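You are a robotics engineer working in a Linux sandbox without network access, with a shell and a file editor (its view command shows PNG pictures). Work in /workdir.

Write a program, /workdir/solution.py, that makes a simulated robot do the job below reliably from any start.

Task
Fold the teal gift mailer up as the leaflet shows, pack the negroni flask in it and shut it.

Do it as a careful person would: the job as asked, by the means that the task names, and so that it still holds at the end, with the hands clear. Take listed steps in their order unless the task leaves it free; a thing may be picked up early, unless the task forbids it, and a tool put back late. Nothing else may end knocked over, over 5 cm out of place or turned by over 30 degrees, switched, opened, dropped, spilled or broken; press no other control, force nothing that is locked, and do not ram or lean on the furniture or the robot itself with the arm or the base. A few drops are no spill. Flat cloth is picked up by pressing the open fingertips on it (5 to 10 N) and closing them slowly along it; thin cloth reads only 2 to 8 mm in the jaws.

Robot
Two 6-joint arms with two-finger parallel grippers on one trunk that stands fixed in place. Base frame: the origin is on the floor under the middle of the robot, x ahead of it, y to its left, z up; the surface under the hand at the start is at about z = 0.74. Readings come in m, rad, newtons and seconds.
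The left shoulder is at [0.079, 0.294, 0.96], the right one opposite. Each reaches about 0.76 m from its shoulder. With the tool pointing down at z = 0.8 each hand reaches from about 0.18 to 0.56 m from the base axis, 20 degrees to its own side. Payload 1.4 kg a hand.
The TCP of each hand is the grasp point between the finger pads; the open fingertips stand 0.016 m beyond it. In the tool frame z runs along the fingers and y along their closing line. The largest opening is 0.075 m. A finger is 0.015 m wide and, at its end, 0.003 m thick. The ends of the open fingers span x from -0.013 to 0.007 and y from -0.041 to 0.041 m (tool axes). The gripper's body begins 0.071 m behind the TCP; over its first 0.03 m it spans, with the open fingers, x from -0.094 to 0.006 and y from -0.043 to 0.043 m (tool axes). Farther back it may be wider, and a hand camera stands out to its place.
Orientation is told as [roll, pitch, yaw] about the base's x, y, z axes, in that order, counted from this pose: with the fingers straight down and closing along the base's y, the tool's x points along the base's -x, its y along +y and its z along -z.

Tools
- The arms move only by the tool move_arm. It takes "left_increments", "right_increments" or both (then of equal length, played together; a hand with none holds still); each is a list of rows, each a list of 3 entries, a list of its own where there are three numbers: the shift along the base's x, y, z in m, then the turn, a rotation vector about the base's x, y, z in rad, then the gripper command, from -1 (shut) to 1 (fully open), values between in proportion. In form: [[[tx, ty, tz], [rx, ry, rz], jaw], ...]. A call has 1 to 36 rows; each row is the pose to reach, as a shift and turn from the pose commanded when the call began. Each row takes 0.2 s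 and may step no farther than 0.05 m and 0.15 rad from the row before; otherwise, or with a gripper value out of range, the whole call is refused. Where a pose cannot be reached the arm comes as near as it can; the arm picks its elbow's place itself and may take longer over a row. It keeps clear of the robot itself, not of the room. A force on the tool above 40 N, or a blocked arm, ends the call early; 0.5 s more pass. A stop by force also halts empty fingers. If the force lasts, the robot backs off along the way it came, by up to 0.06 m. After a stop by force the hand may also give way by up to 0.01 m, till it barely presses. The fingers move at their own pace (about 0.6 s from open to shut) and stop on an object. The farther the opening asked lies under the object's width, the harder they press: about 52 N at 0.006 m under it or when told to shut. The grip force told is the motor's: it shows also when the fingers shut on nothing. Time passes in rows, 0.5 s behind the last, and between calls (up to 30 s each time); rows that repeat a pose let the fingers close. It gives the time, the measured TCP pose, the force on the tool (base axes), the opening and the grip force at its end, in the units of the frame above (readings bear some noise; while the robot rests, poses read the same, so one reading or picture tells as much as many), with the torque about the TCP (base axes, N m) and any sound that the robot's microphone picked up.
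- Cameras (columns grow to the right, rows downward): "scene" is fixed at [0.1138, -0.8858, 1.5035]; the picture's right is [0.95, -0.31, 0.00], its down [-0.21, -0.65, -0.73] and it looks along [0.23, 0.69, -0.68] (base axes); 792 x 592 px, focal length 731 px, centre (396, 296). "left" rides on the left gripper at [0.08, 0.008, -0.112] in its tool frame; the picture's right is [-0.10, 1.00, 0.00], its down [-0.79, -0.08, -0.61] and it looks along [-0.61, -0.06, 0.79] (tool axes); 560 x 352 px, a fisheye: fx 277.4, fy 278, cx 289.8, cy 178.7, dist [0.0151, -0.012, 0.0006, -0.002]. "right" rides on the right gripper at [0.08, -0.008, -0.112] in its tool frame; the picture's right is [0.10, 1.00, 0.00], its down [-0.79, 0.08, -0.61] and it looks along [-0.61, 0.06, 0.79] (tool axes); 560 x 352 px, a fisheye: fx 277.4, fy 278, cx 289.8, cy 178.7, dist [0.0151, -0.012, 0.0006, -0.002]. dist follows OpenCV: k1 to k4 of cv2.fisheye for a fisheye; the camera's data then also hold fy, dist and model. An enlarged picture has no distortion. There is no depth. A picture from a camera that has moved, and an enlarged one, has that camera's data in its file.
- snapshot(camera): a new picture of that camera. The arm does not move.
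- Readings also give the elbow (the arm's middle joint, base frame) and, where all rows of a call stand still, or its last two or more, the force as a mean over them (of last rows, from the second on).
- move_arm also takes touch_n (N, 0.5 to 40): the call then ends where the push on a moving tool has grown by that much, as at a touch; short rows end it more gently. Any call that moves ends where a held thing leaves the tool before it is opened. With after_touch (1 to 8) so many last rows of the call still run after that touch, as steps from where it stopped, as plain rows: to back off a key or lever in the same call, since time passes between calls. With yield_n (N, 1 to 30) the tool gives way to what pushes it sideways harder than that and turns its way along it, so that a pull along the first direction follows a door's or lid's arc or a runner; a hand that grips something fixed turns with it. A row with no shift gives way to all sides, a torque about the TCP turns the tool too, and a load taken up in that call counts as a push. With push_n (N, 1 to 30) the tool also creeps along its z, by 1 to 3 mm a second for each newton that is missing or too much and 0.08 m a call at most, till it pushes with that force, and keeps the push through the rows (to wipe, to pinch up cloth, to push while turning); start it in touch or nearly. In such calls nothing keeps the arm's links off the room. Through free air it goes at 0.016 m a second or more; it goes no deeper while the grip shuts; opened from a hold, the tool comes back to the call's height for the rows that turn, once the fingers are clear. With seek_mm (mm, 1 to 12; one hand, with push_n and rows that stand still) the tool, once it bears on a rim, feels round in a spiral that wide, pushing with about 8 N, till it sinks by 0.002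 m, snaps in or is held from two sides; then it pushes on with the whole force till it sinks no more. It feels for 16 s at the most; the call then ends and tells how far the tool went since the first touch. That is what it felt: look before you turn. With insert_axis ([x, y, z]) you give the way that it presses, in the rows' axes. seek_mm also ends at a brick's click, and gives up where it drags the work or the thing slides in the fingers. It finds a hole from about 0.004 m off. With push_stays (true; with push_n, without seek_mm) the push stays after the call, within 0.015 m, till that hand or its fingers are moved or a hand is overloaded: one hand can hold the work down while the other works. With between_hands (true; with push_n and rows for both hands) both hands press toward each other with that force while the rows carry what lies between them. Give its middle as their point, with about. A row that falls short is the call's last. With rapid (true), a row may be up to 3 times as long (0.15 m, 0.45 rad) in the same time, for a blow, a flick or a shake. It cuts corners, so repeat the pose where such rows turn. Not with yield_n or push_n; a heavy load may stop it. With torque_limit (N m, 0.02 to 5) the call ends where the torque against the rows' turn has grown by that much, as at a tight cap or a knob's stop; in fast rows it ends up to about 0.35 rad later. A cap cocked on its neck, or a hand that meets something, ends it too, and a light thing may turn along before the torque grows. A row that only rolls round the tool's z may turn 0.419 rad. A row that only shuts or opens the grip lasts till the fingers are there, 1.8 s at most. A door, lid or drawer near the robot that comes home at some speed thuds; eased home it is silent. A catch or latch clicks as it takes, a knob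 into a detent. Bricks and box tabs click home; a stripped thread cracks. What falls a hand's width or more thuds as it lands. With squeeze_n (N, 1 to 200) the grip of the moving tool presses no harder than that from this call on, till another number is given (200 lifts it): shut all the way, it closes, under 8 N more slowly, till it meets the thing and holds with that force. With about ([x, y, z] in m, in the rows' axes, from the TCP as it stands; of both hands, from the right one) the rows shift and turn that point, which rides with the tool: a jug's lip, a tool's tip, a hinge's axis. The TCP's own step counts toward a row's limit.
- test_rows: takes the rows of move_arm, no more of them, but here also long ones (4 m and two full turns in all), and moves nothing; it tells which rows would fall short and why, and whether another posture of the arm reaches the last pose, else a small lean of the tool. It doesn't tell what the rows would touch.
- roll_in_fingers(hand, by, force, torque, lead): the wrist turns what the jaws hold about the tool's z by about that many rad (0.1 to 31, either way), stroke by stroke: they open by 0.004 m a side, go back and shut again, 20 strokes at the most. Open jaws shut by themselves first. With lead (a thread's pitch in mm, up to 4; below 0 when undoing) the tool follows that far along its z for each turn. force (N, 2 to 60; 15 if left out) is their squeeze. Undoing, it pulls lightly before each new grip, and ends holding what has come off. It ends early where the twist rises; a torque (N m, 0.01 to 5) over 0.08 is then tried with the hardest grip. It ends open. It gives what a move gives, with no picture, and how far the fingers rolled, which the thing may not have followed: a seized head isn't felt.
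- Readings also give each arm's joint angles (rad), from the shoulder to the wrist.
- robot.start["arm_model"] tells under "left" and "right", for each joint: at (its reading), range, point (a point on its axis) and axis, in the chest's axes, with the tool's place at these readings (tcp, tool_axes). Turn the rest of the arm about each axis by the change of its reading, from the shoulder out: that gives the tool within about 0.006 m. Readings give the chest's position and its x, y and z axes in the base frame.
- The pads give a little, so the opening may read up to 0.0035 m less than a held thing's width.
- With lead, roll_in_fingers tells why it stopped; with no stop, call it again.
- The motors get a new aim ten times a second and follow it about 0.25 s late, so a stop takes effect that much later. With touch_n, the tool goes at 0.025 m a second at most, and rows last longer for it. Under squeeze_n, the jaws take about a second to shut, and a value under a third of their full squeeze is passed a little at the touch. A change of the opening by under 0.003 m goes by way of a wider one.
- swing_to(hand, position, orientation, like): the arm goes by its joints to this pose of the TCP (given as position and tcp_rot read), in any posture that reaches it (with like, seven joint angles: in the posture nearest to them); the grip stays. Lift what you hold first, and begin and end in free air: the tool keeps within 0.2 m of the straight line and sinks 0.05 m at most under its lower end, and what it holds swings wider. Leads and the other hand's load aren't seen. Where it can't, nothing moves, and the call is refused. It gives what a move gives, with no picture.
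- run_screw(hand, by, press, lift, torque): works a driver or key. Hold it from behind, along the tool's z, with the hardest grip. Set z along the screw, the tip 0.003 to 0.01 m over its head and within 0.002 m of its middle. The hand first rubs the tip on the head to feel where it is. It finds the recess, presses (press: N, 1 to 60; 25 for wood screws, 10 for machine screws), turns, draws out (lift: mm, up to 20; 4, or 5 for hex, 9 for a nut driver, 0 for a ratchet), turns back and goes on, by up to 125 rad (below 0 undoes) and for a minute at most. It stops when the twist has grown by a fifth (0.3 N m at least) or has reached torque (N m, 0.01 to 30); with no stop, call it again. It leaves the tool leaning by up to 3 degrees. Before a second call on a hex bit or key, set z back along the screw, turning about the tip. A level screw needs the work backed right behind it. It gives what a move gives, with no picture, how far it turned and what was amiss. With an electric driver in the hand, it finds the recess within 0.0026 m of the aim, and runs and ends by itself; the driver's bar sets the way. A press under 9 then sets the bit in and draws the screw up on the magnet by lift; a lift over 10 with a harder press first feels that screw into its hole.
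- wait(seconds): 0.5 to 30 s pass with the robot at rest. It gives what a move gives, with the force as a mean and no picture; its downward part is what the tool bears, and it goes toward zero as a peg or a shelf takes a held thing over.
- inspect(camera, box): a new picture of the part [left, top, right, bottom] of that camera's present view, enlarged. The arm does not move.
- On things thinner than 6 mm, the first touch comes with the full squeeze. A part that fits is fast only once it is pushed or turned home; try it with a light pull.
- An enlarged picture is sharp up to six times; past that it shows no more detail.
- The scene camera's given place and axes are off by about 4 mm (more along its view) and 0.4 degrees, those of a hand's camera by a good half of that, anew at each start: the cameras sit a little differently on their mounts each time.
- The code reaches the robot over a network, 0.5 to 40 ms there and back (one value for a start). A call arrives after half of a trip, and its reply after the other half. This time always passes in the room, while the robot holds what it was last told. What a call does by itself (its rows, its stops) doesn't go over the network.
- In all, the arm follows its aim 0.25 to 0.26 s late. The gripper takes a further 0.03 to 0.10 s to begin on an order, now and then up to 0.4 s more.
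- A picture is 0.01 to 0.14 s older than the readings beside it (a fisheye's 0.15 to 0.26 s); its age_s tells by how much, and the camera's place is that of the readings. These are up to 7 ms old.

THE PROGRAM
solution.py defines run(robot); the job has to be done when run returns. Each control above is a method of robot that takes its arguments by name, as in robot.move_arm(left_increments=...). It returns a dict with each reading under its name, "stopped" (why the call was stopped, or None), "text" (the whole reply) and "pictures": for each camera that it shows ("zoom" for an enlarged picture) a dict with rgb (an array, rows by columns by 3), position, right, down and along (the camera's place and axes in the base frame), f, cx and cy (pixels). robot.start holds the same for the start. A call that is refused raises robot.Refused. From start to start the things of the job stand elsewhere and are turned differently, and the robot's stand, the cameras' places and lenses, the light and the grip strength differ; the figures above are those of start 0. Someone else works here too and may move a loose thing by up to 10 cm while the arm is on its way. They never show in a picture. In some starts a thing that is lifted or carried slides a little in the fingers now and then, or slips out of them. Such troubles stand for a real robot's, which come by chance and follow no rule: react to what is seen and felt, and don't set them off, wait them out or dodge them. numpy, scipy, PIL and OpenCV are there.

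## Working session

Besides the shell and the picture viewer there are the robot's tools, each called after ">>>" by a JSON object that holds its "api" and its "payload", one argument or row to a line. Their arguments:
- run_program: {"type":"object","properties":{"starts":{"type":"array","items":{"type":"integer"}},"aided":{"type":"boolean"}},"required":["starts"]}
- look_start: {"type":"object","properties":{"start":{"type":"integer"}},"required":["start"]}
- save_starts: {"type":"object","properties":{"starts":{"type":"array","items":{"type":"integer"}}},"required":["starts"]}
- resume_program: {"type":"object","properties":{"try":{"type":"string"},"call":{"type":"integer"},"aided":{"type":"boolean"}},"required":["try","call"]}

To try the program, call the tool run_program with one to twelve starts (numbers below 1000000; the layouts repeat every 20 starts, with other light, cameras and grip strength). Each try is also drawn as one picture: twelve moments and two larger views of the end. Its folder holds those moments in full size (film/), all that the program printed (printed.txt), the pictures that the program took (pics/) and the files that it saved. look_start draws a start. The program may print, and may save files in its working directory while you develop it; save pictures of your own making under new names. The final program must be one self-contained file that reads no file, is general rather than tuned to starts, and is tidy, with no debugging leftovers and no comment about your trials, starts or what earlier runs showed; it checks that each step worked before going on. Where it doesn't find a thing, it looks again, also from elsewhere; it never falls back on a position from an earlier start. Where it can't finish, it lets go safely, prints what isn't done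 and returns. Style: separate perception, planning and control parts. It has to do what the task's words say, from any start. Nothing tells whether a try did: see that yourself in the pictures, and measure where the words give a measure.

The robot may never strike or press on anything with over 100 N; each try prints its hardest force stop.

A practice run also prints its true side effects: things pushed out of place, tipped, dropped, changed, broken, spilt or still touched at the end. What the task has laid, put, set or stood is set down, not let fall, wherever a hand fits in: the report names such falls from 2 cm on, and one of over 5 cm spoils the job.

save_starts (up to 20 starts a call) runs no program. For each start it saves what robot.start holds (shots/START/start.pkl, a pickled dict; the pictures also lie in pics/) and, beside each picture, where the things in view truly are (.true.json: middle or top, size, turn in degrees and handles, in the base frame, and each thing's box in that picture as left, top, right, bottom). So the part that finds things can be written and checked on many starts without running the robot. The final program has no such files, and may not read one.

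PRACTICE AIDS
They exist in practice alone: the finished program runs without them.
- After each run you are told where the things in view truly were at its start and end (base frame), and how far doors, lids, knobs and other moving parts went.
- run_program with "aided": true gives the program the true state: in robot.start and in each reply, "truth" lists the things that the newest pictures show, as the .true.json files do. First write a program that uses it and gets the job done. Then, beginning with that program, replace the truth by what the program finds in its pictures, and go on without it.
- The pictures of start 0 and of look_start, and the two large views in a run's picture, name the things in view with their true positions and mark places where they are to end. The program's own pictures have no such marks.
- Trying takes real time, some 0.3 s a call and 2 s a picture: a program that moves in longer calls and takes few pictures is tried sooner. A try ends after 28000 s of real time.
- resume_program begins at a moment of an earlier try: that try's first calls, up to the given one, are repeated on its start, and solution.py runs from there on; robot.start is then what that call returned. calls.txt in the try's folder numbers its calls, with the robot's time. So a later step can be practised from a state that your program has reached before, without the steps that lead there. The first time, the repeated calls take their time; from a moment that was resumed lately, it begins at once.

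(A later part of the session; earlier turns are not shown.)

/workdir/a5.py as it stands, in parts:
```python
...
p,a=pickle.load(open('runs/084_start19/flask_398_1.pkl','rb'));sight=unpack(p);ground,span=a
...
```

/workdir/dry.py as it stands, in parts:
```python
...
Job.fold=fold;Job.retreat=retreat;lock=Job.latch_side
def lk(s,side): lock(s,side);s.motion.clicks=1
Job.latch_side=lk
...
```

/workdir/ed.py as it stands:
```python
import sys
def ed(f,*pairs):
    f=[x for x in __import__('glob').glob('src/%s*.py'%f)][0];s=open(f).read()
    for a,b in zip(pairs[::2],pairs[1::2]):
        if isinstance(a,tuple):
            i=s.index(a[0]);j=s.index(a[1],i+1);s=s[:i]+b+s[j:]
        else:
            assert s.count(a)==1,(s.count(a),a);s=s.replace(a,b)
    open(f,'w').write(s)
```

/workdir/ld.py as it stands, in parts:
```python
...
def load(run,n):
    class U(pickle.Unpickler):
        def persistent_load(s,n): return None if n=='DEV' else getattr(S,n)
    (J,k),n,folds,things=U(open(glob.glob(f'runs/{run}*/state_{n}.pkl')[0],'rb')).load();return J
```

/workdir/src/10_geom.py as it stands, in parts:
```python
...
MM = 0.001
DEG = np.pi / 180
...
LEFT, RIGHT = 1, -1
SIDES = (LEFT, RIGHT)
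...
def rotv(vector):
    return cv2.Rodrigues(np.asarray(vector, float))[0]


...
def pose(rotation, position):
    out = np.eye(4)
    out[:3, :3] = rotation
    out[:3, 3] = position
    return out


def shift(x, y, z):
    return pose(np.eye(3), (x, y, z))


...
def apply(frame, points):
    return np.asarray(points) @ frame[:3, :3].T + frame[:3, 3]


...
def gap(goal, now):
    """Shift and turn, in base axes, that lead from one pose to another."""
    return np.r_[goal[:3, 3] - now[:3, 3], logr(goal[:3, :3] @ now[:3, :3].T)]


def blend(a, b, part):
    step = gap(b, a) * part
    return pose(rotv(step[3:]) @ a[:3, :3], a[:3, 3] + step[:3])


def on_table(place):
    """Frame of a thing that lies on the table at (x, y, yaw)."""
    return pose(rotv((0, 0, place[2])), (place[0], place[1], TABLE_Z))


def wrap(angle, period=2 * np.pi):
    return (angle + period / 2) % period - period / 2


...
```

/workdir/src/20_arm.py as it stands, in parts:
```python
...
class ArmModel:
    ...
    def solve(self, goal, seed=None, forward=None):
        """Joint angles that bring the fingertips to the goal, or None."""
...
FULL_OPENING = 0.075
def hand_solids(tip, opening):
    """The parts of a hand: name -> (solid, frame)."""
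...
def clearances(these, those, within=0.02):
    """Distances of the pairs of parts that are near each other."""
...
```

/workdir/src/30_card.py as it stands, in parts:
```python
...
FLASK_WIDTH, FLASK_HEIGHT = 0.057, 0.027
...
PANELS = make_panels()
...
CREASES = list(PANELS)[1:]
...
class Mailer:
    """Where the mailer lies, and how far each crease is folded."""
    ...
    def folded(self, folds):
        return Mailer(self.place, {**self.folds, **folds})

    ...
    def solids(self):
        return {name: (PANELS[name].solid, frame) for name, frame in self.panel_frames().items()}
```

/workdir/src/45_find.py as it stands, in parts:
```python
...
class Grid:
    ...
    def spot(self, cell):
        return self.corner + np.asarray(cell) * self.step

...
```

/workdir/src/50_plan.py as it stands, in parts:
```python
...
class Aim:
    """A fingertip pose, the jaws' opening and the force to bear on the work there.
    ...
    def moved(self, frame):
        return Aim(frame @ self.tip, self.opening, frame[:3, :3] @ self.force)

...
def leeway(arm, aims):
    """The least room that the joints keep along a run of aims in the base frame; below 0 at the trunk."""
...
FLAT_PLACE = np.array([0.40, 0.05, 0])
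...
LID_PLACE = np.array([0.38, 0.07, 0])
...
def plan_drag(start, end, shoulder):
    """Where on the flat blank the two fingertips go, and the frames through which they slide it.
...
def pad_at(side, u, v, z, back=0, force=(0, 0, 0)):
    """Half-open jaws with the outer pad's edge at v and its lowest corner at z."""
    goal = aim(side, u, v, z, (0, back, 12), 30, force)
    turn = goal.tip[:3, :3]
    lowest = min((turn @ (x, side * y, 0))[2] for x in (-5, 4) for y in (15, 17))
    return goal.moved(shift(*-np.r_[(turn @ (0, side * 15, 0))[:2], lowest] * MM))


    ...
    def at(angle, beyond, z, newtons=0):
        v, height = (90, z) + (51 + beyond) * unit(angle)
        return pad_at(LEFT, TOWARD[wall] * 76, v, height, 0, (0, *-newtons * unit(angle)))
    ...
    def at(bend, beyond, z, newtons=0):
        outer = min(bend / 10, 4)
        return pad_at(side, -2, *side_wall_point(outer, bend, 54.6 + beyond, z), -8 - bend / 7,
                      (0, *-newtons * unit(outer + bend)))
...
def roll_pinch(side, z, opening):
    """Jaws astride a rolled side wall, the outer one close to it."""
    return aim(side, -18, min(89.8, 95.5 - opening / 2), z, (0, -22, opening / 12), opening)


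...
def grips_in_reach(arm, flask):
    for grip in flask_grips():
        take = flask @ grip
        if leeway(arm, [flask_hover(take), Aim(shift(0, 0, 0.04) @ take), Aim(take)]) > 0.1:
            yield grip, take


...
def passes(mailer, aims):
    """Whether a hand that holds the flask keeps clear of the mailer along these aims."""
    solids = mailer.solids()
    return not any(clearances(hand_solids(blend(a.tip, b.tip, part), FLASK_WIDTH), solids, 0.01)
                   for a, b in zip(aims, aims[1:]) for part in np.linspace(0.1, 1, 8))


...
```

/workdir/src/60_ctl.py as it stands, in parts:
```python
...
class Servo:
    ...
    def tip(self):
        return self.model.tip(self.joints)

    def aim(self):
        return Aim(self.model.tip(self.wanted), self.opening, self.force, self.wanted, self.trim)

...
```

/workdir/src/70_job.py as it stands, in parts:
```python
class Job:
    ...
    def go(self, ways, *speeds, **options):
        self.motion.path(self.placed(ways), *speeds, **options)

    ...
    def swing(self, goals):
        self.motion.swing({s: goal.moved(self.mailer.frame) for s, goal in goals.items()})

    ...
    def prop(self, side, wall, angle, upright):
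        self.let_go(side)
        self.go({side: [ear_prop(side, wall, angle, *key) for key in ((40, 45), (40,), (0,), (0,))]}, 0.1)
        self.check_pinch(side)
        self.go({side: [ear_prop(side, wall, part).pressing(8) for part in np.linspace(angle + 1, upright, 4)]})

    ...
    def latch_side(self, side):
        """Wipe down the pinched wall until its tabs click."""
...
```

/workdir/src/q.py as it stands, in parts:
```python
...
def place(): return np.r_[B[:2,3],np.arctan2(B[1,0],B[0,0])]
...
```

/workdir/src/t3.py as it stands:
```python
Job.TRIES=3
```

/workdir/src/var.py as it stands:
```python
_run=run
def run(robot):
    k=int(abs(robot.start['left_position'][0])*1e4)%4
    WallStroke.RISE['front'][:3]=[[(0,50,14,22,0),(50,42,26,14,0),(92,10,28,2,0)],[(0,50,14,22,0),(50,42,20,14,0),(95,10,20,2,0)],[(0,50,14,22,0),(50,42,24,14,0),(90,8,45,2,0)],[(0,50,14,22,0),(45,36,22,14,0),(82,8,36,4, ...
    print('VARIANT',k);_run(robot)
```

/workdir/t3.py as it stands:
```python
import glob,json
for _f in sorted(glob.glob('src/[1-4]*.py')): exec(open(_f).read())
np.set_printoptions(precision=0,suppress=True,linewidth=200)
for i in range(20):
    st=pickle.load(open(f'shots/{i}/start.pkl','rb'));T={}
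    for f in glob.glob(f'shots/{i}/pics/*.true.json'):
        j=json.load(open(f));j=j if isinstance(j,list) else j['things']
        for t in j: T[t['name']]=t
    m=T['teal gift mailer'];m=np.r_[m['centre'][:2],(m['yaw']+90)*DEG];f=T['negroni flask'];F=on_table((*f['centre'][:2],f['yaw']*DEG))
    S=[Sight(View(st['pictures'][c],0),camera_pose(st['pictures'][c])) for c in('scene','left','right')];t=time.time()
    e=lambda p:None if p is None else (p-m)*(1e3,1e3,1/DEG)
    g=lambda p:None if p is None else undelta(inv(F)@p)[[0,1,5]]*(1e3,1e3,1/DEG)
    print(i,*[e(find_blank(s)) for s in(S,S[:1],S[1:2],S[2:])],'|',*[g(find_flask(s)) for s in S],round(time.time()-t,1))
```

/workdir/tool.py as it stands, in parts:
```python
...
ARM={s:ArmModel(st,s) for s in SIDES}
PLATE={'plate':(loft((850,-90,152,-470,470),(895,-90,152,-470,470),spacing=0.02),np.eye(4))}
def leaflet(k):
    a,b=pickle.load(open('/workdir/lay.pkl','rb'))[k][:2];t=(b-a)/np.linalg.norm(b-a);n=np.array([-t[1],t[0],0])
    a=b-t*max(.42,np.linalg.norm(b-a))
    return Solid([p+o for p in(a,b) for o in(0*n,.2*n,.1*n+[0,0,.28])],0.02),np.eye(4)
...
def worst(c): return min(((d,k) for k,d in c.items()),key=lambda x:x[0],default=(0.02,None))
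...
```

```bash
cd /workdir; cat > e.py <<'E'
from ed import ed
ed('50',('def plan_drag(','def pad_at('),'''def plan_drag(start, goal, shoulder):
    """Where on the flat blank the two fingertips go, the frames through which they slide it, and its last place.

    It goes sideways first, then away from the robot, and only so far that the hands
    stay within their reach and keep off the trunk and the leaflet.
    """
    def touches(end, u, v, span):
        turn = pose(rotv((0, 0, -(start[2] + end[2]) / 2)), (u * MM, v * MM, 0))
        out = {LEFT: 7, RIGHT: (80 - span) / 10} if end[1] > start[1] else {LEFT: 0, RIGHT: 7}
        return {s: aim(s, 0, span, 16, (0, -4, out[s])).moved(turn) for s in SIDES}

    def merit(end, spots):
        spots = np.array([spots[s].tip[:3, 3] for s in SIDES])
        on_card = all(any(cv2.pointPolygonTest(np.float32(panel.outline / MM), tuple(spot[:2] / MM), True) > 7
                          for panel in PANELS.values()) for spot in spots)
        x, y, _ = np.vstack([apply(on_table(place), spots) for place in (start, corner(end), end)]).T
        stretch = np.hypot(x - shoulder[0], y - shoulder[1] * np.array(3 * SIDES)).max()
        room = min(x.min() - 0.285, y.min() + 0.22, 0.49 - x.max(), 0.475 - stretch, 0.03)
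        return on_card, min(room, 0), room - 0.1 * abs(spots[:, 1].mean()) + 0.2 * np.linalg.norm(spots[0] - spots[1])

    def corner(end):
        return min(start[0], end[0]), *end[1:]

    most, options = np.array([0.1, 0.25, 0.9]), []
    for share in ((1, 1, 1), (0.75, 0.8, 1), (0.7, 0.5, 0.7), (0.5, 0.3, 0.5)):
        end = start + share * np.clip(wrap(goal - start), -most, most)
        spots = max((touches(end, u, v, span) for span in (120, 104, 82) for u in range(-20, 111, 10)
                     for v in (0, 20, 40, 60)), key=lambda spots: merit(end, spots))
        options.append((merit(end, spots)[1] + 0.02 * share[1], end, spots))
        if merit(end, spots)[1] == 0:
            break
    _, end, spots = max(options, key=lambda option: option[0])
    frames = [on_table(start)]
    for stop in (on_table(corner(end)), on_table(end)):
        move = gap(stop, frames[-1])
        count = int(np.linalg.norm(move[:3]) / 0.04 + abs(move[5]) / 0.35 + 0.9)
        frames += [blend(frames[-1], stop, (i + 1) / count) for i in range(count)]
    return spots, frames, end


''','back=-7):','back=-9):')
ed('70',('        start = self.mailer.place\n        way = wrap','        self.swing({s: touches[s]'),
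'''        touches, frames, end = plan_drag(self.mailer.place, FLAT_PLACE + self.site, self.arms[LEFT].points[0])
''')
E
python3 e.py; grep -n "def drag_blank" -A5 src/70_job.py; cat > t6.py <<'E'
from tool import *
import json
for k in range(20):
    T_={}
    for f in glob.glob(f'shots/{k}/pics/*.true.json'):
        j=json.load(open(f));T_.update({t['name']:t for t in (j if isinstance(j,list) else j['things'])})
    m=T_['teal gift mailer'];m=wrap(np.r_[m['centre'][:2],(m['yaw']+90)*DEG]);s=f'{k} {(m/[MM,MM,DEG]).round()}'
    for i in range(4):
        t=time.time();sp,fr,m=plan_drag(m,FLAT_PLACE,ARM[1].points[0]);t=time.time()-t
        c=min(worst(clearances(hand_solids(f@a.tip,0),PLATE,.03))[0] for f in fr for a in sp.values());r=min(leeway(ARM[d],[sp[d].moved(f)]) for f in fr for d in SIDES)
        s+=f' -> {(m/[MM,MM,DEG]).round()} c{c*1000:.0f} r{r/DEG:.0f}'
        if np.abs(m-FLAT_PLACE).max()<.009: break
    print(s,'%.1f'%t)
M=Mailer(LID_PLACE).folded({**dict.fromkeys(CREASES,90),'lid':0,'flap':0,('wing',1):0,('wing',-1):0})
fl=on_table((.34,.44,0))
for grip,take in list(grips_in_reach(ARM[1],fl))[:5]:
    cl=np.sign(grip[0,0]);turn=rotv((0,-3*DEG,0))@rotv((0,0,(90*cl+15)*DEG))
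    low=[Aim(shift(0,0,.014)@take),Aim(M.frame@pose(turn,np.array([-25,205,14])*MM)@grip)]
    print(grip[2,:2],cl,leeway(ARM[1],low),passes(M,low),[round(ARM[1].room(ARM[1].solve(blend(low[0].tip,low[1].tip,p)))/DEG) for p in np.linspace(0,1,6)])
E
python3 t6.py
```

```text
180:    def drag_blank(self):
181-        """Slide the blank along under two fingertips."""
182-        touches, frames, end = plan_drag(self.mailer.place, FLAT_PLACE + self.site, self.arms[LEFT].points[0])
183-        self.swing({s: touches[s].moved(shift(0, 0, 0.035)) for s in SIDES})
184-        self.go({s: [touches[s]] for s in SIDES})
185-        self.motion.feel_down(SIDES)
0 [290. -26.  -4.] -> [390.  50.   0.] c20 r34 -> [400.  50.   0.] c20 r52 0.0
1 [278. -68. -30.] -> [378.  50.   0.] c20 r28 -> [400.  50.   0.] c20 r49 0.0
2 [ 309. -126.  -16.] -> [400.  50.   0.] c20 r24 0.0
3 [431. -11.  37.] -> [400.  50.   0.] c20 r39 0.0
4 [ 343. -178.   25.] -> [400.  50.   0.] c20 r35 0.0
5 [244.  42. -11.] -> [344.  50.   0.] c20 r33 -> [400.  50.   0.] c20 r40 0.0
6 [ 323. -154.   -2.] -> [400.  50.   0.] c20 r31 0.0
7 [293.  15.  47.] -> [393.  50.   0.] c20 r30 0.0
8 [ 255. -125.  -32.] -> [330.  15.   0.] c20 r32 -> [400.  50.   0.] c20 r36 0.1
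9 [ 291. -100.  -27.] -> [391.  50.   0.] c17 r25 -> [400.  50.   0.] c20 r52 0.0
10 [ 290. -128.  -16.] -> [390.  50.   0.] c20 r24 -> [400.  50.   0.] c20 r52 0.0
11 [318. -37.   3.] -> [400.  50.   0.] c20 r39 0.0
12 [ 323. -146.    8.] -> [400.  50.   0.] c20 r30 0.0
13 [ 315. -103.   11.] -> [400.  50.   0.] c20 r36 0.0
14 [266. -96. -14.] -> [366.  50.   0.] c20 r30 -> [400.  50.   0.] c20 r46 0.0
15 [ 304. -124.   10.] -> [400.  50.   0.] c20 r31 0.0
16 [ 397. -118.    8.] -> [400.  50.   0.] c20 r37 0.0
17 [351. -52.  32.] -> [400.  50.   0.] c20 r44 0.0
18 [426. -72. -41.] -> [400.  50.   0.] c20 r32 0.1
19 [297. -99. -33.] -> [397.  50.   0.] c20 r29 0.0
[0. 0.] -1.0 0.6190498463770258 False [50, 45, 41, 39, 37, 35]
[-0.2  0. ] -1.0 0.5321375285020946 False [39, 35, 33, 31, 30, 31]
[0.2 0. ] -1.0 0.6983973774714759 False [40, 44, 47, 47, 44, 41]
[0.3 0. ] -1.0 0.47177422225155885 False [27, 32, 36, 41, 45, 48]
[0.  0.1] -1.0 0.47731732774353786 False [46, 40, 36, 32, 29, 27]
```

```bash
cd /workdir; cat > t6.py <<'E'
from tool import *
M=Mailer(LID_PLACE).folded({**dict.fromkeys(CREASES,90),'lid':0,'flap':0,('wing',1):0,('wing',-1):0})
fl=on_table((.34,.44,0))
for grip,take in list(grips_in_reach(ARM[1],fl))[:3]:
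    cl=np.sign(grip[0,0]);turn=rotv((0,-3*DEG,0))@rotv((0,0,(90*cl+15)*DEG))
    low=[Aim(shift(0,0,.014)@take),Aim(M.frame@pose(turn,np.array([-25,205,14])*MM)@grip)]
    for p in (.5,.8,.9,1): print(p,worst(clearances(hand_solids(blend(low[0].tip,low[1].tip,p),FLASK_WIDTH),M.solids(),.02)))
E
python3 t6.py; grep -n "FLASK_FOOT" src/30_card.py src/4*.py | head -2
```

```text
0.5 (0.02, None)
0.8 (np.float64(0.01022600522821882), (('finger', 1, 2), ('wing', 1)))
0.9 (np.float64(0.006087268787274988), (('finger', 1, 2), ('wing', 1)))
1 (np.float64(0.008902963517941362), ('rail', ('wing', 1)))
0.5 (0.02, None)
0.8 (np.float64(0.012173142921712551), (('finger', 1, 2), ('wing', 1)))
0.9 (np.float64(0.007524444767101332), (('finger', 1, 2), ('wing', 1)))
1 (np.float64(0.009871586983041365), (('finger', 1, 2), ('wing', 1)))
0.5 (0.02, None)
0.8 (np.float64(0.01612909729965641), (('finger', 1, 2), ('wing', 1)))
0.9 (np.float64(0.0012645126382427596), ('rail', ('wing', 1)))
1 (np.float64(0.0045146055238861945), ('rail', ('wing', 1)))
src/30_card.py:9:FLASK_FOOT, FLASK_CAP = -0.048, 0.077
```

```bash
cd /workdir; cat > e.py <<'E'
from ed import ed
ed('50','at(-25, 185, 72, 5)','at(-32, 185, 72, 5)','at(-25, 205, 14, 15, -3)','at(-38, 210, 14, 15, -4)')
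E
python3 e.py; ./build.sh; (for k in 7 8 3 19 ; do timeout 200 python3 dry.py $k 5 15 | tail -9 | cut -c1-170; done > d1.txt &  for k in 4 18 5 16 ; do timeout 200 python3 dry.py $k 11 11 | tail -9| cut -c1-170; done > d2.txt; wait); cat d1.txt d2.txt | grep -vE "^(6|7|8|9|10) "; ./build.sh src/z.py src/t3.py src/var.py
```

```text
  take pitch -10 roll 0
12 254 self.go({side: [wing_pinch(side, start, opening) for opening [((camera, (leaf, 14)), 11)]
12 255 self.go(wing_turn(side, self.mailer, place, zip(angles, np.l [((camera, plate), 14)]
14 276 self.travel({LEFT: [aim(LEFT, -55, 110, 200, (60, -25, 25),  [(((-1, (finger, -1, 0)), (outer, -1)), 2), (((-1, (finger, -1, 0)), (top, -1)), 2)]
15 302 self.lift(RIGHT, 60) [(((-1, (finger, -1, 0)), (outer, -1)), 2), (((-1, (finger, -1, 0)), (top, -1)), 2)]
dry done 7 303 518 [ 0. -0.  0.] [378.1  84.5] -92 [(-176, -173)]
  take pitch -20 roll 0
12 265 self.go({side: [wing_pinch(side, start, opening) for opening [((camera, (leaf, 14)), 11)]
12 266 self.go(wing_turn(side, self.mailer, place, zip(angles, np.l [((camera, plate), 14)]
14 287 self.travel({LEFT: [aim(LEFT, -55, 110, 200, (60, -25, 25),  [(((-1, (finger, -1, 0)), (outer, -1)), 2), (((-1, (finger, -1, 0)), (top, -1)), 2)]
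15 313 self.lift(RIGHT, 60) [(((-1, (finger, -1, 0)), (outer, -1)), 2), (((-1, (finger, -1, 0)), (top, -1)), 2)]
dry done 8 314 532 [ 0. -0.  0.] [378.1  55.5] 87 [(91, 477), (175, -145)]
  take pitch -10 roll 0
12 252 self.go({side: [wing_pinch(side, start, opening) for opening [((camera, (leaf, 14)), 11)]
12 253 self.go(wing_turn(side, self.mailer, place, zip(angles, np.l [((camera, plate), 14)]
14 274 self.travel({LEFT: [aim(LEFT, -55, 110, 200, (60, -25, 25),  [(((-1, (finger, -1, 0)), (outer, -1)), 2), (((-1, (finger, -1, 0)), (top, -1)), 2)]
15 300 self.lift(RIGHT, 60) [(((-1, (finger, -1, 0)), (outer, -1)), 2), (((-1, (finger, -1, 0)), (top, -1)), 2)]
dry done 3 301 516 [ 0. -0.  0.] [378.1  84.5] -92 [(176, -227), (85, 564)]
  take pitch -30 roll 0
12 255 self.travel({side: [aim(side, -25, 150, 170, (90, -8, 35), 6 [((camera, (leaf, 14)), 5)]
12 256 self.go({side: [wing_pinch(side, start, opening) for opening [((camera, (leaf, 14)), 1)]
12 257 self.go(wing_turn(side, self.mailer, place, zip(angles, np.l [((camera, plate), 19)]
14 278 self.travel({LEFT: [aim(LEFT, -55, 110, 200, (60, -25, 25),  [(((-1, (finger, -1, 0)), (outer, -1)), 2), (((-1, (finger, -1, 0)), (top, -1)), 2)]
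15 304 self.lift(RIGHT, 60) [(((-1, (finger, -1, 0)), (outer, -1)), 2), (((-1, (finger, -1, 0)), (top, -1)), 2)]
dry done 19 305 524 [  5. -20.   0.] [383.1  35.5] 85 [(132, -118)]
  take pitch -20 roll 0
  take pitch -20 roll 0
dry done 4 255 439 [ 0. -0.  0.] [378.1  55.5] 87 [(95, 384), (-179, -247)]
  coax
  take pitch -10 roll 0
  take pitch -30 roll 0
dry done 18 256 443 [ 20. -80.   0.] [398.1   4.5] -95 [(138, -200)]
  take pitch 0 roll 0
  take pitch -10 roll 0
dry done 5 259 445 [ 0. -0.  0.] [378.1  84.5] -92 [(92, 546)]
  take pitch -30 roll 0
  take pitch -20 roll 0
dry done 16 251 434 [ 0. -0.  0.] [378.1  55.5] 87 [(178, -274), (95, 445)]
```

```bash
cd /workdir; awk '/#### step 9/{f=1} /#### step 10/{f=0} f' runs/086_start25/dev.txt | grep -vE "feel_down|carry|true|swing" | cut -c1-200 | sed -n 8,34p; for k in 32 34; do echo == $k; grep -B3 -A2 '!!' runs/086_start$k/dev.txt | cut -c1-170 | head -8; done
```

```text
235 roll_over>pry_side_up>pry  l[-4,177,40] e[-2,1,-5] F[4,6,0] o30.1 | Linner=15 Ltop=25 (372,47,0.0) 
236 roll_over>pry_side_up  l[-5,155,58] e[-3,6,-3] F[4,3,0] o29.8 | Ltop=50 Louter=4.4 (372,47,0.0) 
238 roll_over>pry_side_up  l[-2,198,57] e[1,-0,0] F[-2,-0,-1] o29.5 | Linner=2.8 Ltop=24 Louter=0.1 (372,47,0.0) 
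## 240 fit (374,48,-0.2) front=83 back=73 Lfear=73 Lbear=82 Ltop=15 Linner=14 Rfear=74 Rbear=83 Rtop=3.1 a=0.90 0s
241 roll_over  l[-21,227,18] e[-3,1,-2] F[0,-0,2] o0.0 |  (372,47,0.0) 
242 roll_over>push  l[-20,219,10] e[-2,-2,1] F[-0,1,1] o0.0 |  (372,47,0.0) 
243 roll_over>push  l[-18,193,8] e[-0,1,-0] F[2,1,-2] o0.0 |  (372,48,0.0) 
244 roll_over>push  l[-15,189,29] e[3,2,1] F[2,2,-2] o0.0 | Ltop=28 Louter=5.7 (372,48,0.0) 
245 roll_over>push  l[-16,168,61] e[2,-1,0] F[1,2,-2] o0.0 | Linner=7.9 Ltop=39 Louter=18 (372,48,0.0) 
246 roll_over>push  l[-16,132,88] e[2,1,-0] F[0,1,-2] o0.0 | Linner=10 Ltop=46 Louter=41 (372,48,0.0) 
247 roll_over>push  l[-17,105,92] e[-0,-2,2] F[-1,1,-1] o17.6 | front=80 Lfear=82 Louter=63 (372,48,0.0) 
248 roll_over>push  l[-17,83,87] e[0,-5,1] F[-2,0,2] o36.3 | Lfear=88 Louter=83 Lbear=87 (372,48,0.0) 
249 roll_over>push  l[-17,76,68] e[0,-4,1] F[-2,0,2] o51.7 | Linner=18 Ltop=64 Louter=87 Lbear=91 (372,48,0.0) 
250 roll_over>push  l[-18,76,50] e[0,-0,-0] F[-3,2,3] o50.4 | Linner=47 (372,48,0.0) 
251 roll_over>prop>let_go  r[-30,61,91] e[2,-3,1] F[1,0,-2] o0.0 |  (372,48,0.0) 
252 roll_over>prop  r[-31,91,40] e[0,0,-0] F[-1,1,5] o2.1 | Rfear=89 Lbear=88 (372,48,0.0) 
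253 roll_over>prop  r[-23,92,32] e[-3,1,1] F[-5,-2,17] o2.2 | front=92 (372,48,0.0) 
254 roll_over>prop>let_go  r[-32,106,90] e[3,-0,-0] F[2,2,-1] o39.8 | Rfear=78 front=86 (373,48,0.0) 
255 roll_over>prop  r[33,91,42] e[-2,-0,0] F[-4,-4,3] o2.0 | Rbear=90 (373,48,0.0) 
256 roll_over>prop  r[21,92,33] e[-2,1,-2] F[-0,1,10] o2.0 | back=92 (373,48,0.0) 
257 roll_over>push  l[-17,81,38] e[1,2,-1] F[-0,-0,4] o40.5 | Linner=66 (373,48,0.0) 
258 roll_over>push  l[-18,83,30] e[-0,1,-0] F[-1,-1,4] o34.9 | Linner=79 Ltop=66 (373,48,0.0) 
259 pinch_side>push  l[-20,80,19] e[-2,0,-1] F[-3,1,3] o32.1 | Linner=86 (373,48,0.0) 
260 pinch_side>push  l[-21,77,9] e[-3,0,-1] F[1,-1,1] o37.9 |  (373,48,0.0) 
261 pinch_side  l[-19,88,9] e[-1,-2,-1] F[-2,2,-0] o8.5 | Lfear=90 Louter=90 Linner=114 (375,46,0.0) 
262 latch_side  l[-18,89,9] e[-0,-1,-1] F[3,-3,-2] o9.0 |  (375,46,0.0) 
263 latch_side  l[-19,90,3] e[-1,1,-1] F[-2,1,24] o9.2 |  (375,46,0.0) 
== 32
109 pry  l[-80,130,41] e[-4,-1,-0] F[3,-1,-2] o30.4 | Lfear=26 (390,37,0.0) 
## FAIL 109 raise_wall>pry the card's edge slips off the pad
110 retreat  l[-79,142,109] e[1,1,-1] F[-0,-1,-2] o42.4 |  (390,37,0.0) 
  !! 111 move_arm ['stopped in row 2 (right hand): the force on the tool passed its limit at 40 N (the readings are from after the stop); the commanded pose is now the me
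## FAIL 111 raise_wall>retreat an arm was stopped on its way
111 retreat  r[-31,30,6] e[0,-0,0] F[1,-2,8] o12.4 |  (390,38,0.0) 
== 34
141 push  l[-64,18,48] e[2,-2,4] F[-0,-0,-3] o0.0 | front=82 (373,63,-2.0) 
142 push  l[-53,20,43] e[-3,-0,-2] F[-6,1,2] o0.0 | front=97 (373,63,-2.0) 
143 push  l[-48,21,32] e[-13,1,-9] F[-15,2,8] o0.0 |  (376,65,-4.0) 
  !! 144 move_arm ['stopped in row 1 (right hand): the force on the tool passed its limit at 40 N (the readings are from after the stop); the commanded pose is now the me
## FAIL 144 crease_front>push an arm was stopped on its way
144 push  l[-43,27,24] e[0,0,0] F[1,-1,-2] o0.0 | front=79 (391,69,-10.0) 
```

```bash
cd /workdir; awk '/#### step 9/{f=1} /#### step 10/{f=0} f' runs/086_start25/dev.txt | grep -E "latch|pinch|fit|!!|prop " | cut -c1-200 | sed -n 10,60; grep -E "^(9[0-9]|10[0-9]) pry " runs/086_start32/dev.txt | cut -c1-140; for r in 086_start25 086_start27 086_start39 084_start0; do echo $r;  grep -E "latch_side|click" runs/$r/dev.txt | cut -c1-125 | grep -A1 click | grep latch; done
```

```text
92 pry  l[-78,133,9] e[-2,2,-1] F[-0,0,2] o30.4 |  (389,37,0.0) 
95 pry  l[-76,121,4] e[0,-1,2] F[-3,11,7] o30.8 |  (389,37,0.0) 
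96 pry  l[-75,103,35] e[1,-9,3] F[-0,0,-2] o30.4 | Lfear=8.7 (389,37,0.0) 
97 pry  l[-79,131,42] e[-3,0,1] F[2,-1,-2] o30.4 |  (389,37,0.0) 
98 pry  l[-80,131,10] e[-4,1,0] F[-3,0,1] o30.4 |  (389,37,0.0) 
101 pry  l[-75,120,4] e[1,-3,2] F[0,10,7] o31.2 |  (389,37,0.0) 
102 pry  l[-73,101,34] e[3,-12,1] F[-1,1,-1] o30.4 | Lfear=54 (390,37,0.0) 
103 pry  l[-77,130,42] e[-1,-0,0] F[2,-1,-2] o30.4 | Lfear=24 (390,37,0.0) 
104 pry  l[-78,132,8] e[-2,2,-1] F[1,1,2] o30.4 | Lfear=16 (390,37,0.0) 
107 pry  l[-75,118,5] e[1,-4,3] F[-2,11,8] o30.8 | Lfear=13 (390,37,0.0) 
108 pry  l[-71,99,34] e[5,-13,1] F[1,0,-2] o30.4 | Lfear=57 (390,37,0.0) 
109 pry  l[-80,130,41] e[-4,-1,-0] F[3,-1,-2] o30.4 | Lfear=26 (390,37,0.0) 
086_start25
367 latch_side  r[-18,91,10] e[-0,2,0] F[-0,0,-0] o9.1 |  (375,111,-1.0) 
368 latch_side  r[-19,93,3] e[-1,3,-2] F[-4,-3,26] o9.2 | Rinner=100 Rtop=80 (375,111,-1.0) 
086_start27
323 latch_side  l[-24,94,-1] e[-6,4,-6] F[-4,-0,28] o9.2 | Linner=100 Ltop=81 (392,37,-1.0) 
374 latch_side  r[-22,93,0] e[-4,4,-5] F[-1,-3,27] o9.2 | Rinner=100 Rtop=80 (382,102,-2.0) 
086_start39
306 latch_side  l[-18,89,1] e[0,-0,-4] F[-5,1,19] o9.4 | Linner=100 Ltop=80 (386,11,0.0) 
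357 latch_side  r[-22,95,1] e[-4,5,-4] F[-3,-2,28] o9.4 | Rinner=100 Rtop=80 (383,70,-3.0) 
084_start0
270 latch_side  l[-17,90,2] e[1,-0,-3] F[-2,-1,21] o9.5 | Linner=99 Ltop=81 (386,44,0.0) 
315 latch_side  r[-18,92,3] e[-0,2,-2] F[-3,-2,23] o9.2 | Rinner=100 Rtop=80 (385,106,0.0) sed: -e expression #1, char 5: missing command
```

```bash
cd /workdir; awk '/#### step 9/{f=1} /#### step 10/{f=0} f' runs/086_start25/dev.txt | grep -E "latch|pinch|fit|!!|prop " | cut -c1-190 | sed -n 11,46p; grep -E "^(9[0-9]|10[0-9]) pry>" runs/086_start32/dev.txt | cut -c1-140;  for d in runs/086_start*; do grep -E "^[0-9]+ pry .*l\[-?[67].,(9.|1[01].),(2.|3.)\]" $d/dev.txt | awk '{printf "%s %s %s %s; ",$3,$4,$5,$8}'; echo; done
```

```text
263 latch_side  l[-19,90,3] e[-1,1,-1] F[-2,1,24] o9.2 |  (375,46,0.0) 
264 latch_side  l[-17,88,8] e[1,-1,-2] F[0,-1,-0] o13.6 | Linner=110 (375,47,0.0) 
265 latch_side  l[-17,89,10] e[1,-1,0] F[1,-1,-0] o8.5 | Linner=113 (376,47,0.0) 
266 latch_side  l[-17,89,10] e[1,-1,-0] F[0,0,0] o9.0 |  (376,47,0.0) 
267 latch_side  l[-19,92,3] e[-1,2,-2] F[-2,0,26] o9.1 |  (375,47,0.0) 
268 latch_side  l[-16,89,9] e[2,-0,-1] F[0,-1,-4] o12.7 | Linner=111 (375,47,0.0) 
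269 latch_side  l[-18,89,10] e[-0,-1,-0] F[2,-1,1] o8.5 | Linner=113 (375,47,0.0) 
270 latch_side  l[-18,90,10] e[0,-0,-0] F[-1,0,-1] o9.0 |  (375,47,0.0) 
271 latch_side  l[-22,93,-0] e[-4,3,-5] F[-4,1,27] o9.1 |  (375,47,0.0) 
272 latch_side  l[-17,88,9] e[1,-1,-1] F[2,-0,0] o13.4 | Linner=110 (375,47,0.0) 
273 latch_side  l[-17,89,10] e[1,-0,-0] F[-1,1,-0] o8.7 | Linner=113 (375,47,0.0) 
274 latch_side  l[-20,90,5] e[-2,1,1] F[-3,2,28] o8.5 |  (375,47,0.0) 
275 latch_side  l[-33,87,89] e[2,-3,-1] F[-0,1,-1] o60.5 | Ltop=64 Linner=70 (375,46,0.0) 
## 280 fit (382,33,2.2) front=82 back=76 Lfear=73 Lbear=82 Louter=49 Ltop=46 Linner=67 Rfear=75 Rbear=84 a=0.85 2s
## 286 fit (380,45,0.2) front=82 back=75 Lfear=73 Lbear=82 Louter=47 Ltop=47 Linner=67 Rfear=74 Rbear=83 a=0.84 1s
## 289 fit (380,44,-0.0) front=82 back=75 lid=-3.5 Lfear=73 Lbear=83 Louter=47 Ltop=45 Linner=70 Rfear=75 Rbear=83 a=0.87 1s
301 roll_over>prop  r[-31,90,40] e[-0,-1,-1] F[-1,-3,2] o2.1 | Rfear=90 (376,45,0.0) 
302 roll_over>prop  r[-14,93,33] e[6,2,1] F[-2,-2,14] o2.2 | Rfear=87 Linner=75 front=92 (382,46,4.0) 
304 roll_over>prop  r[34,91,41] e[-1,0,-2] F[-2,-0,2] o2.0 | Linner=77 Rbear=92 (385,43,2.0) 
305 roll_over>prop  r[18,93,30] e[-5,2,-4] F[3,2,4] o2.0 | Louter=83 (383,41,1.0) 
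308 pinch_side>push  l[-16,78,23] e[2,-2,3] F[-6,4,16] o26.7 | Linner=112 Ltop=42 back=92 (383,40,0.0) 
309 pinch_side>push  l[-17,74,11] e[1,-2,1] F[-0,-2,4] o38.4 | Linner=98 Ltop=51 (383,40,0.0) 
310 pinch_side  l[-17,88,9] e[1,-2,-1] F[-1,2,0] o8.5 | Louter=90 Linner=122 Ltop=58 (382,42,1.0) 
311 latch_side  l[-17,89,9] e[1,-1,-1] F[-0,-1,-0] o8.5 |  (381,43,1.0) 
312 latch_side  l[-21,90,3] e[-3,1,-2] F[-6,2,28] o8.5 |  (381,43,0.0) 
313 latch_side  l[-18,88,10] e[0,-1,-0] F[2,-2,0] o13.4 | Linner=111 Ltop=64 (381,43,0.0) 
314 latch_side  l[-17,89,9] e[1,-1,-1] F[-2,2,0] o8.5 | Ltop=67 (382,43,0.0) 
315 latch_side  l[-17,89,10] e[1,-1,-0] F[-2,1,-0] o9.0 |  (382,43,0.0) 
316 latch_side  l[-19,91,2] e[-1,2,-3] F[-3,2,27] o9.1 |  (381,43,0.0) 
317 latch_side  l[-18,86,10] e[0,-3,-0] F[-0,-1,-0] o13.4 | Linner=108 (381,43,0.0) 
318 latch_side  l[-19,88,11] e[-1,-2,1] F[-2,0,0] o8.5 | Linner=110 Ltop=70 (381,42,1.0) 
319 latch_side  l[-18,89,10] e[-0,-1,0] F[-2,1,1] o9.0 |  (381,43,1.0) 
320 latch_side  l[-23,91,-1] e[-5,2,-6] F[-2,-0,28] o9.2 |  (380,42,1.0) 
321 latch_side  l[-18,89,8] e[0,-0,-2] F[0,-2,-2] o12.9 | Linner=108 (381,42,1.0) 
322 latch_side  l[-19,88,9] e[-1,-2,-1] F[2,0,0] o8.5 |  (381,43,0.0) 
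323 latch_side  l[-19,90,4] e[-1,0,-0] F[-2,0,20] o9.2 | Ltop=72 (381,43,0.0) 
93 pry>feel_down  l[-77,132,4] e[-1,2,-0] F[-0,1,7] o30.4 |  (389,37,0.0) 
94 pry>feel_down  l[-78,132,3] e[-2,2,2] F[-1,3,16] o30.4 |  (389,37,0.0) 
99 pry>feel_down  l[-77,131,5] e[-1,0,0] F[-0,1,1] o30.4 |  (389,37,0.0) 
100 pry>feel_down  l[-76,131,4] e[-0,0,3] F[-2,2,10] o30.4 |  (389,37,0.0) 
105 pry>feel_down  l[-77,131,4] e[-1,0,-0] F[-1,1,7] o30.4 | Lfear=8.1 (390,37,0.0) 
106 pry>feel_down  l[-78,131,3] e[-2,0,2] F[-1,2,17] o30.4 |  (390,37,0.0) 
l[-78,116,30] e[-2,4,-3] F[0,9,1] Lfear=30; 
l[-77,115,29] e[-1,3,-1] F[-1,7,2] Lfear=32; 
l[-74,114,30] e[2,2,-1] F[2,8,2] Lfear=32; 
l[-76,114,32] e[0,1,-0] F[2,7,1] Lfear=33; l[76,114,29] e[0,1,-3] F[0,7,1] Lbear=31; 
l[-77,115,31] e[-1,3,-3] F[1,8,1] Lfear=31; 
l[-75,117,30] e[1,4,-3] F[0,7,0] Lfear=30; l[76,116,27] e[0,3,-4] F[1,9,0] Lbear=28; 

l[-75,103,35] e[1,-9,3] F[-0,0,-2] Lfear=8.7; l[-73,101,34] e[3,-12,1] F[-1,1,-1] Lfear=54; l[-71,99,34] e[5,-13,1] F[1,0,-2] Lfear=57; 
l[-76,114,31] e[-0,2,-2] F[1,8,2] Lfear=32; 
l[-75,116,28] e[1,3,-2] F[1,8,1] Lfear=31; 
l[-77,116,29] e[-1,3,-4] F[2,8,1] Lfear=28; 
l[-78,115,23] e[-2,2,-2] F[3,6,1] Lfear=29; l[75,113,27] e[-1,0,-3] F[6,4,1] Lbear=32; 
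```

```bash
cd /workdir; python3 - <<'E'
import re,glob
for f in sorted(glob.glob('runs/08[0-6]*/dev.txt')):
    st={};out=[]
    for l in open(f):
        if l[0] not in '0123456789':
            if 'click' in l: out.append('CLICK')
            if l.startswith('#### step 10') or l.startswith('#### step 11'):
                if out: print(f[5:16],' '.join(out));out=[]
            continue
        if '|' in l: st.update(dict(re.findall(r'(\w+)=(-?[\d.]+)',l.split('|')[1])))
        w=l.split();
        if len(w)>3 and (w[1]=='pinch_side' or (w[1]=='latch_side' and re.search(r'F\[.*,(1[5-9]|[23]\d)\]',l))):
            s=w[2][0].upper();out.append(f"{s}{w[1][0]}:{st.get(s+'top')}/{st.get(s+'inner')}"+(f"(f{st.get('front')},b{st.get('back')},e{st.get(s+'fear')},{st.get(s+'bear')})" if w[1][0]=='p' else w[5]+'F'+w[4].split(',')[-1][:-1]))
    if out: print(f[5:16],' '.join(out))
E
```

```text
080_start0/ Lp:57/122(f78,b87,e90,89) Ll:59/122o9.2F20 Ll:60/120o8.7F28 Ll:60/120o8.7F28 Ll:60/121o8.7F26
081_start0/ Lp:55/123(f78,b86,e89,89)
082_start0/ Lp:55/122(f78,b89,e89,89)
083_start0/ Lp:68/112(f85,b91,e90,88) CLICK
083_start0/ Rp:70/110(f88,b88,e90,90) CLICK
084_start0/ Lp:71/110(f86,b91,e89,89) CLICK Ll:81/99o9.5F21
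084_start0/ Rp:71/110(f87,b88,e89,89) CLICK Rl:80/100o9.2F23 Rl:80/100o9.2F18
084_start1/ Lp:68/112(f85,b88,e89,90) CLICK Ll:81/100o9.4F26 Ll:81/100o9.4F20
084_start1/ Rp:69/111(f87,b88,e89,89) Rl:69/111o8.5F28 CLICK Rl:81/99o9.2F28
084_start12 Lp:70/110(f86,b90,e89,89) CLICK Ll:80/100o9.4F19
084_start12 Rp:70/110(f91,b87,e90,89) Rp:76/105(f91,b87,e90,89) CLICK Rl:80/100o9.1F26 Rl:80/100o9.4F20
084_start19 Lp:72/108(f86,b88,e89,90) CLICK Ll:80/100o9.2F19
084_start19 Rp:70/110(f90,b88,e89,89) CLICK Rl:81/100o9.2F20
084_start7/ Lp:70/110(f87,b89,e89,89) CLICK Ll:80/100o9.3F21
086_start25 Lp:66/114(f86,b92,e90,88) Ll:66/114o9.2F24 Ll:66/113o9.1F26 Ll:66/113o9.1F27 Ll:66/113o8.5F28 Lp:58/122(f87,b92,e89,88) Ll:58/122o8.5F28 Ll:67/111o9.1F27 Ll:70/110o9.2F28 Ll:72/108o9.2F20 CLICK
086_start25 Rp:70/111(f87,b86,e90,90) CLICK Rl:80/100o9.2F26 Rl:80/100o9.2F20
086_start27 Lp:66/113(f86,b92,e89,91) Ll:66/113o9.2F26 Ll:68/113o9.0F28 Ll:69/113o9.0F29 Ll:66/113o9.2F17 Lp:58/122(f86,b92,e89,90) Ll:61/119o8.5F28 Ll:70/110o9.2F28 CLICK Ll:81/100o9.2F28 Ll:81/100o9.2F19
086_start27 Rp:69/111(f90,b92,e90,90) Rl:75/105o9.0F26 CLICK Rl:80/100o9.2F27 Rl:80/100o9.5F16
086_start39 Lp:71/109(f86,b90,e90,89) CLICK Ll:80/100o9.4F19
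086_start39 Rp:66/114(f90,b90,e90,89) Rl:75/105o9.4F25 CLICK Rl:80/100o9.4F28
```

```bash
cd /workdir; cat > e.py <<'E'
from ed import ed
ed('70','self.latch_side(side)','self.latch_side(side, loose)','def latch_side(self, side):','def latch_side(self, side, loose):',
'''        for squeeze in (8, 11, 13):
            self.go({side: [roll_pinch(side, 10, 0)] * 5}, squeeze_n=squeeze)
''','''        for squeeze, wall in ((8, None), (11, "front"), (13, None), (11, "back")):
            self.go({side: [roll_pinch(side, 10, 0)] * 5}, squeeze_n=squeeze)
            if loose and wall:
                self.prop(-side, wall, 85, 95)
''',
'''            tip, opening = servo.tip(), min(max(servo.read_opening + 0.012, servo.opening), FULL_OPENING)
''','''            tip, slack = servo.tip(), 0.012 if servo.read_opening > 0.001 else 0
            opening = min(max(servo.read_opening + slack, servo.opening), FULL_OPENING)
''')
E
python3 e.py; sed -i 's/def lk(s,side): lock(s,side)/def lk(s,side,l): lock(s,side,l)/' dry.py;  ./build.sh src/z.py src/t3.py src/var.py
```

```text
(no output)
```

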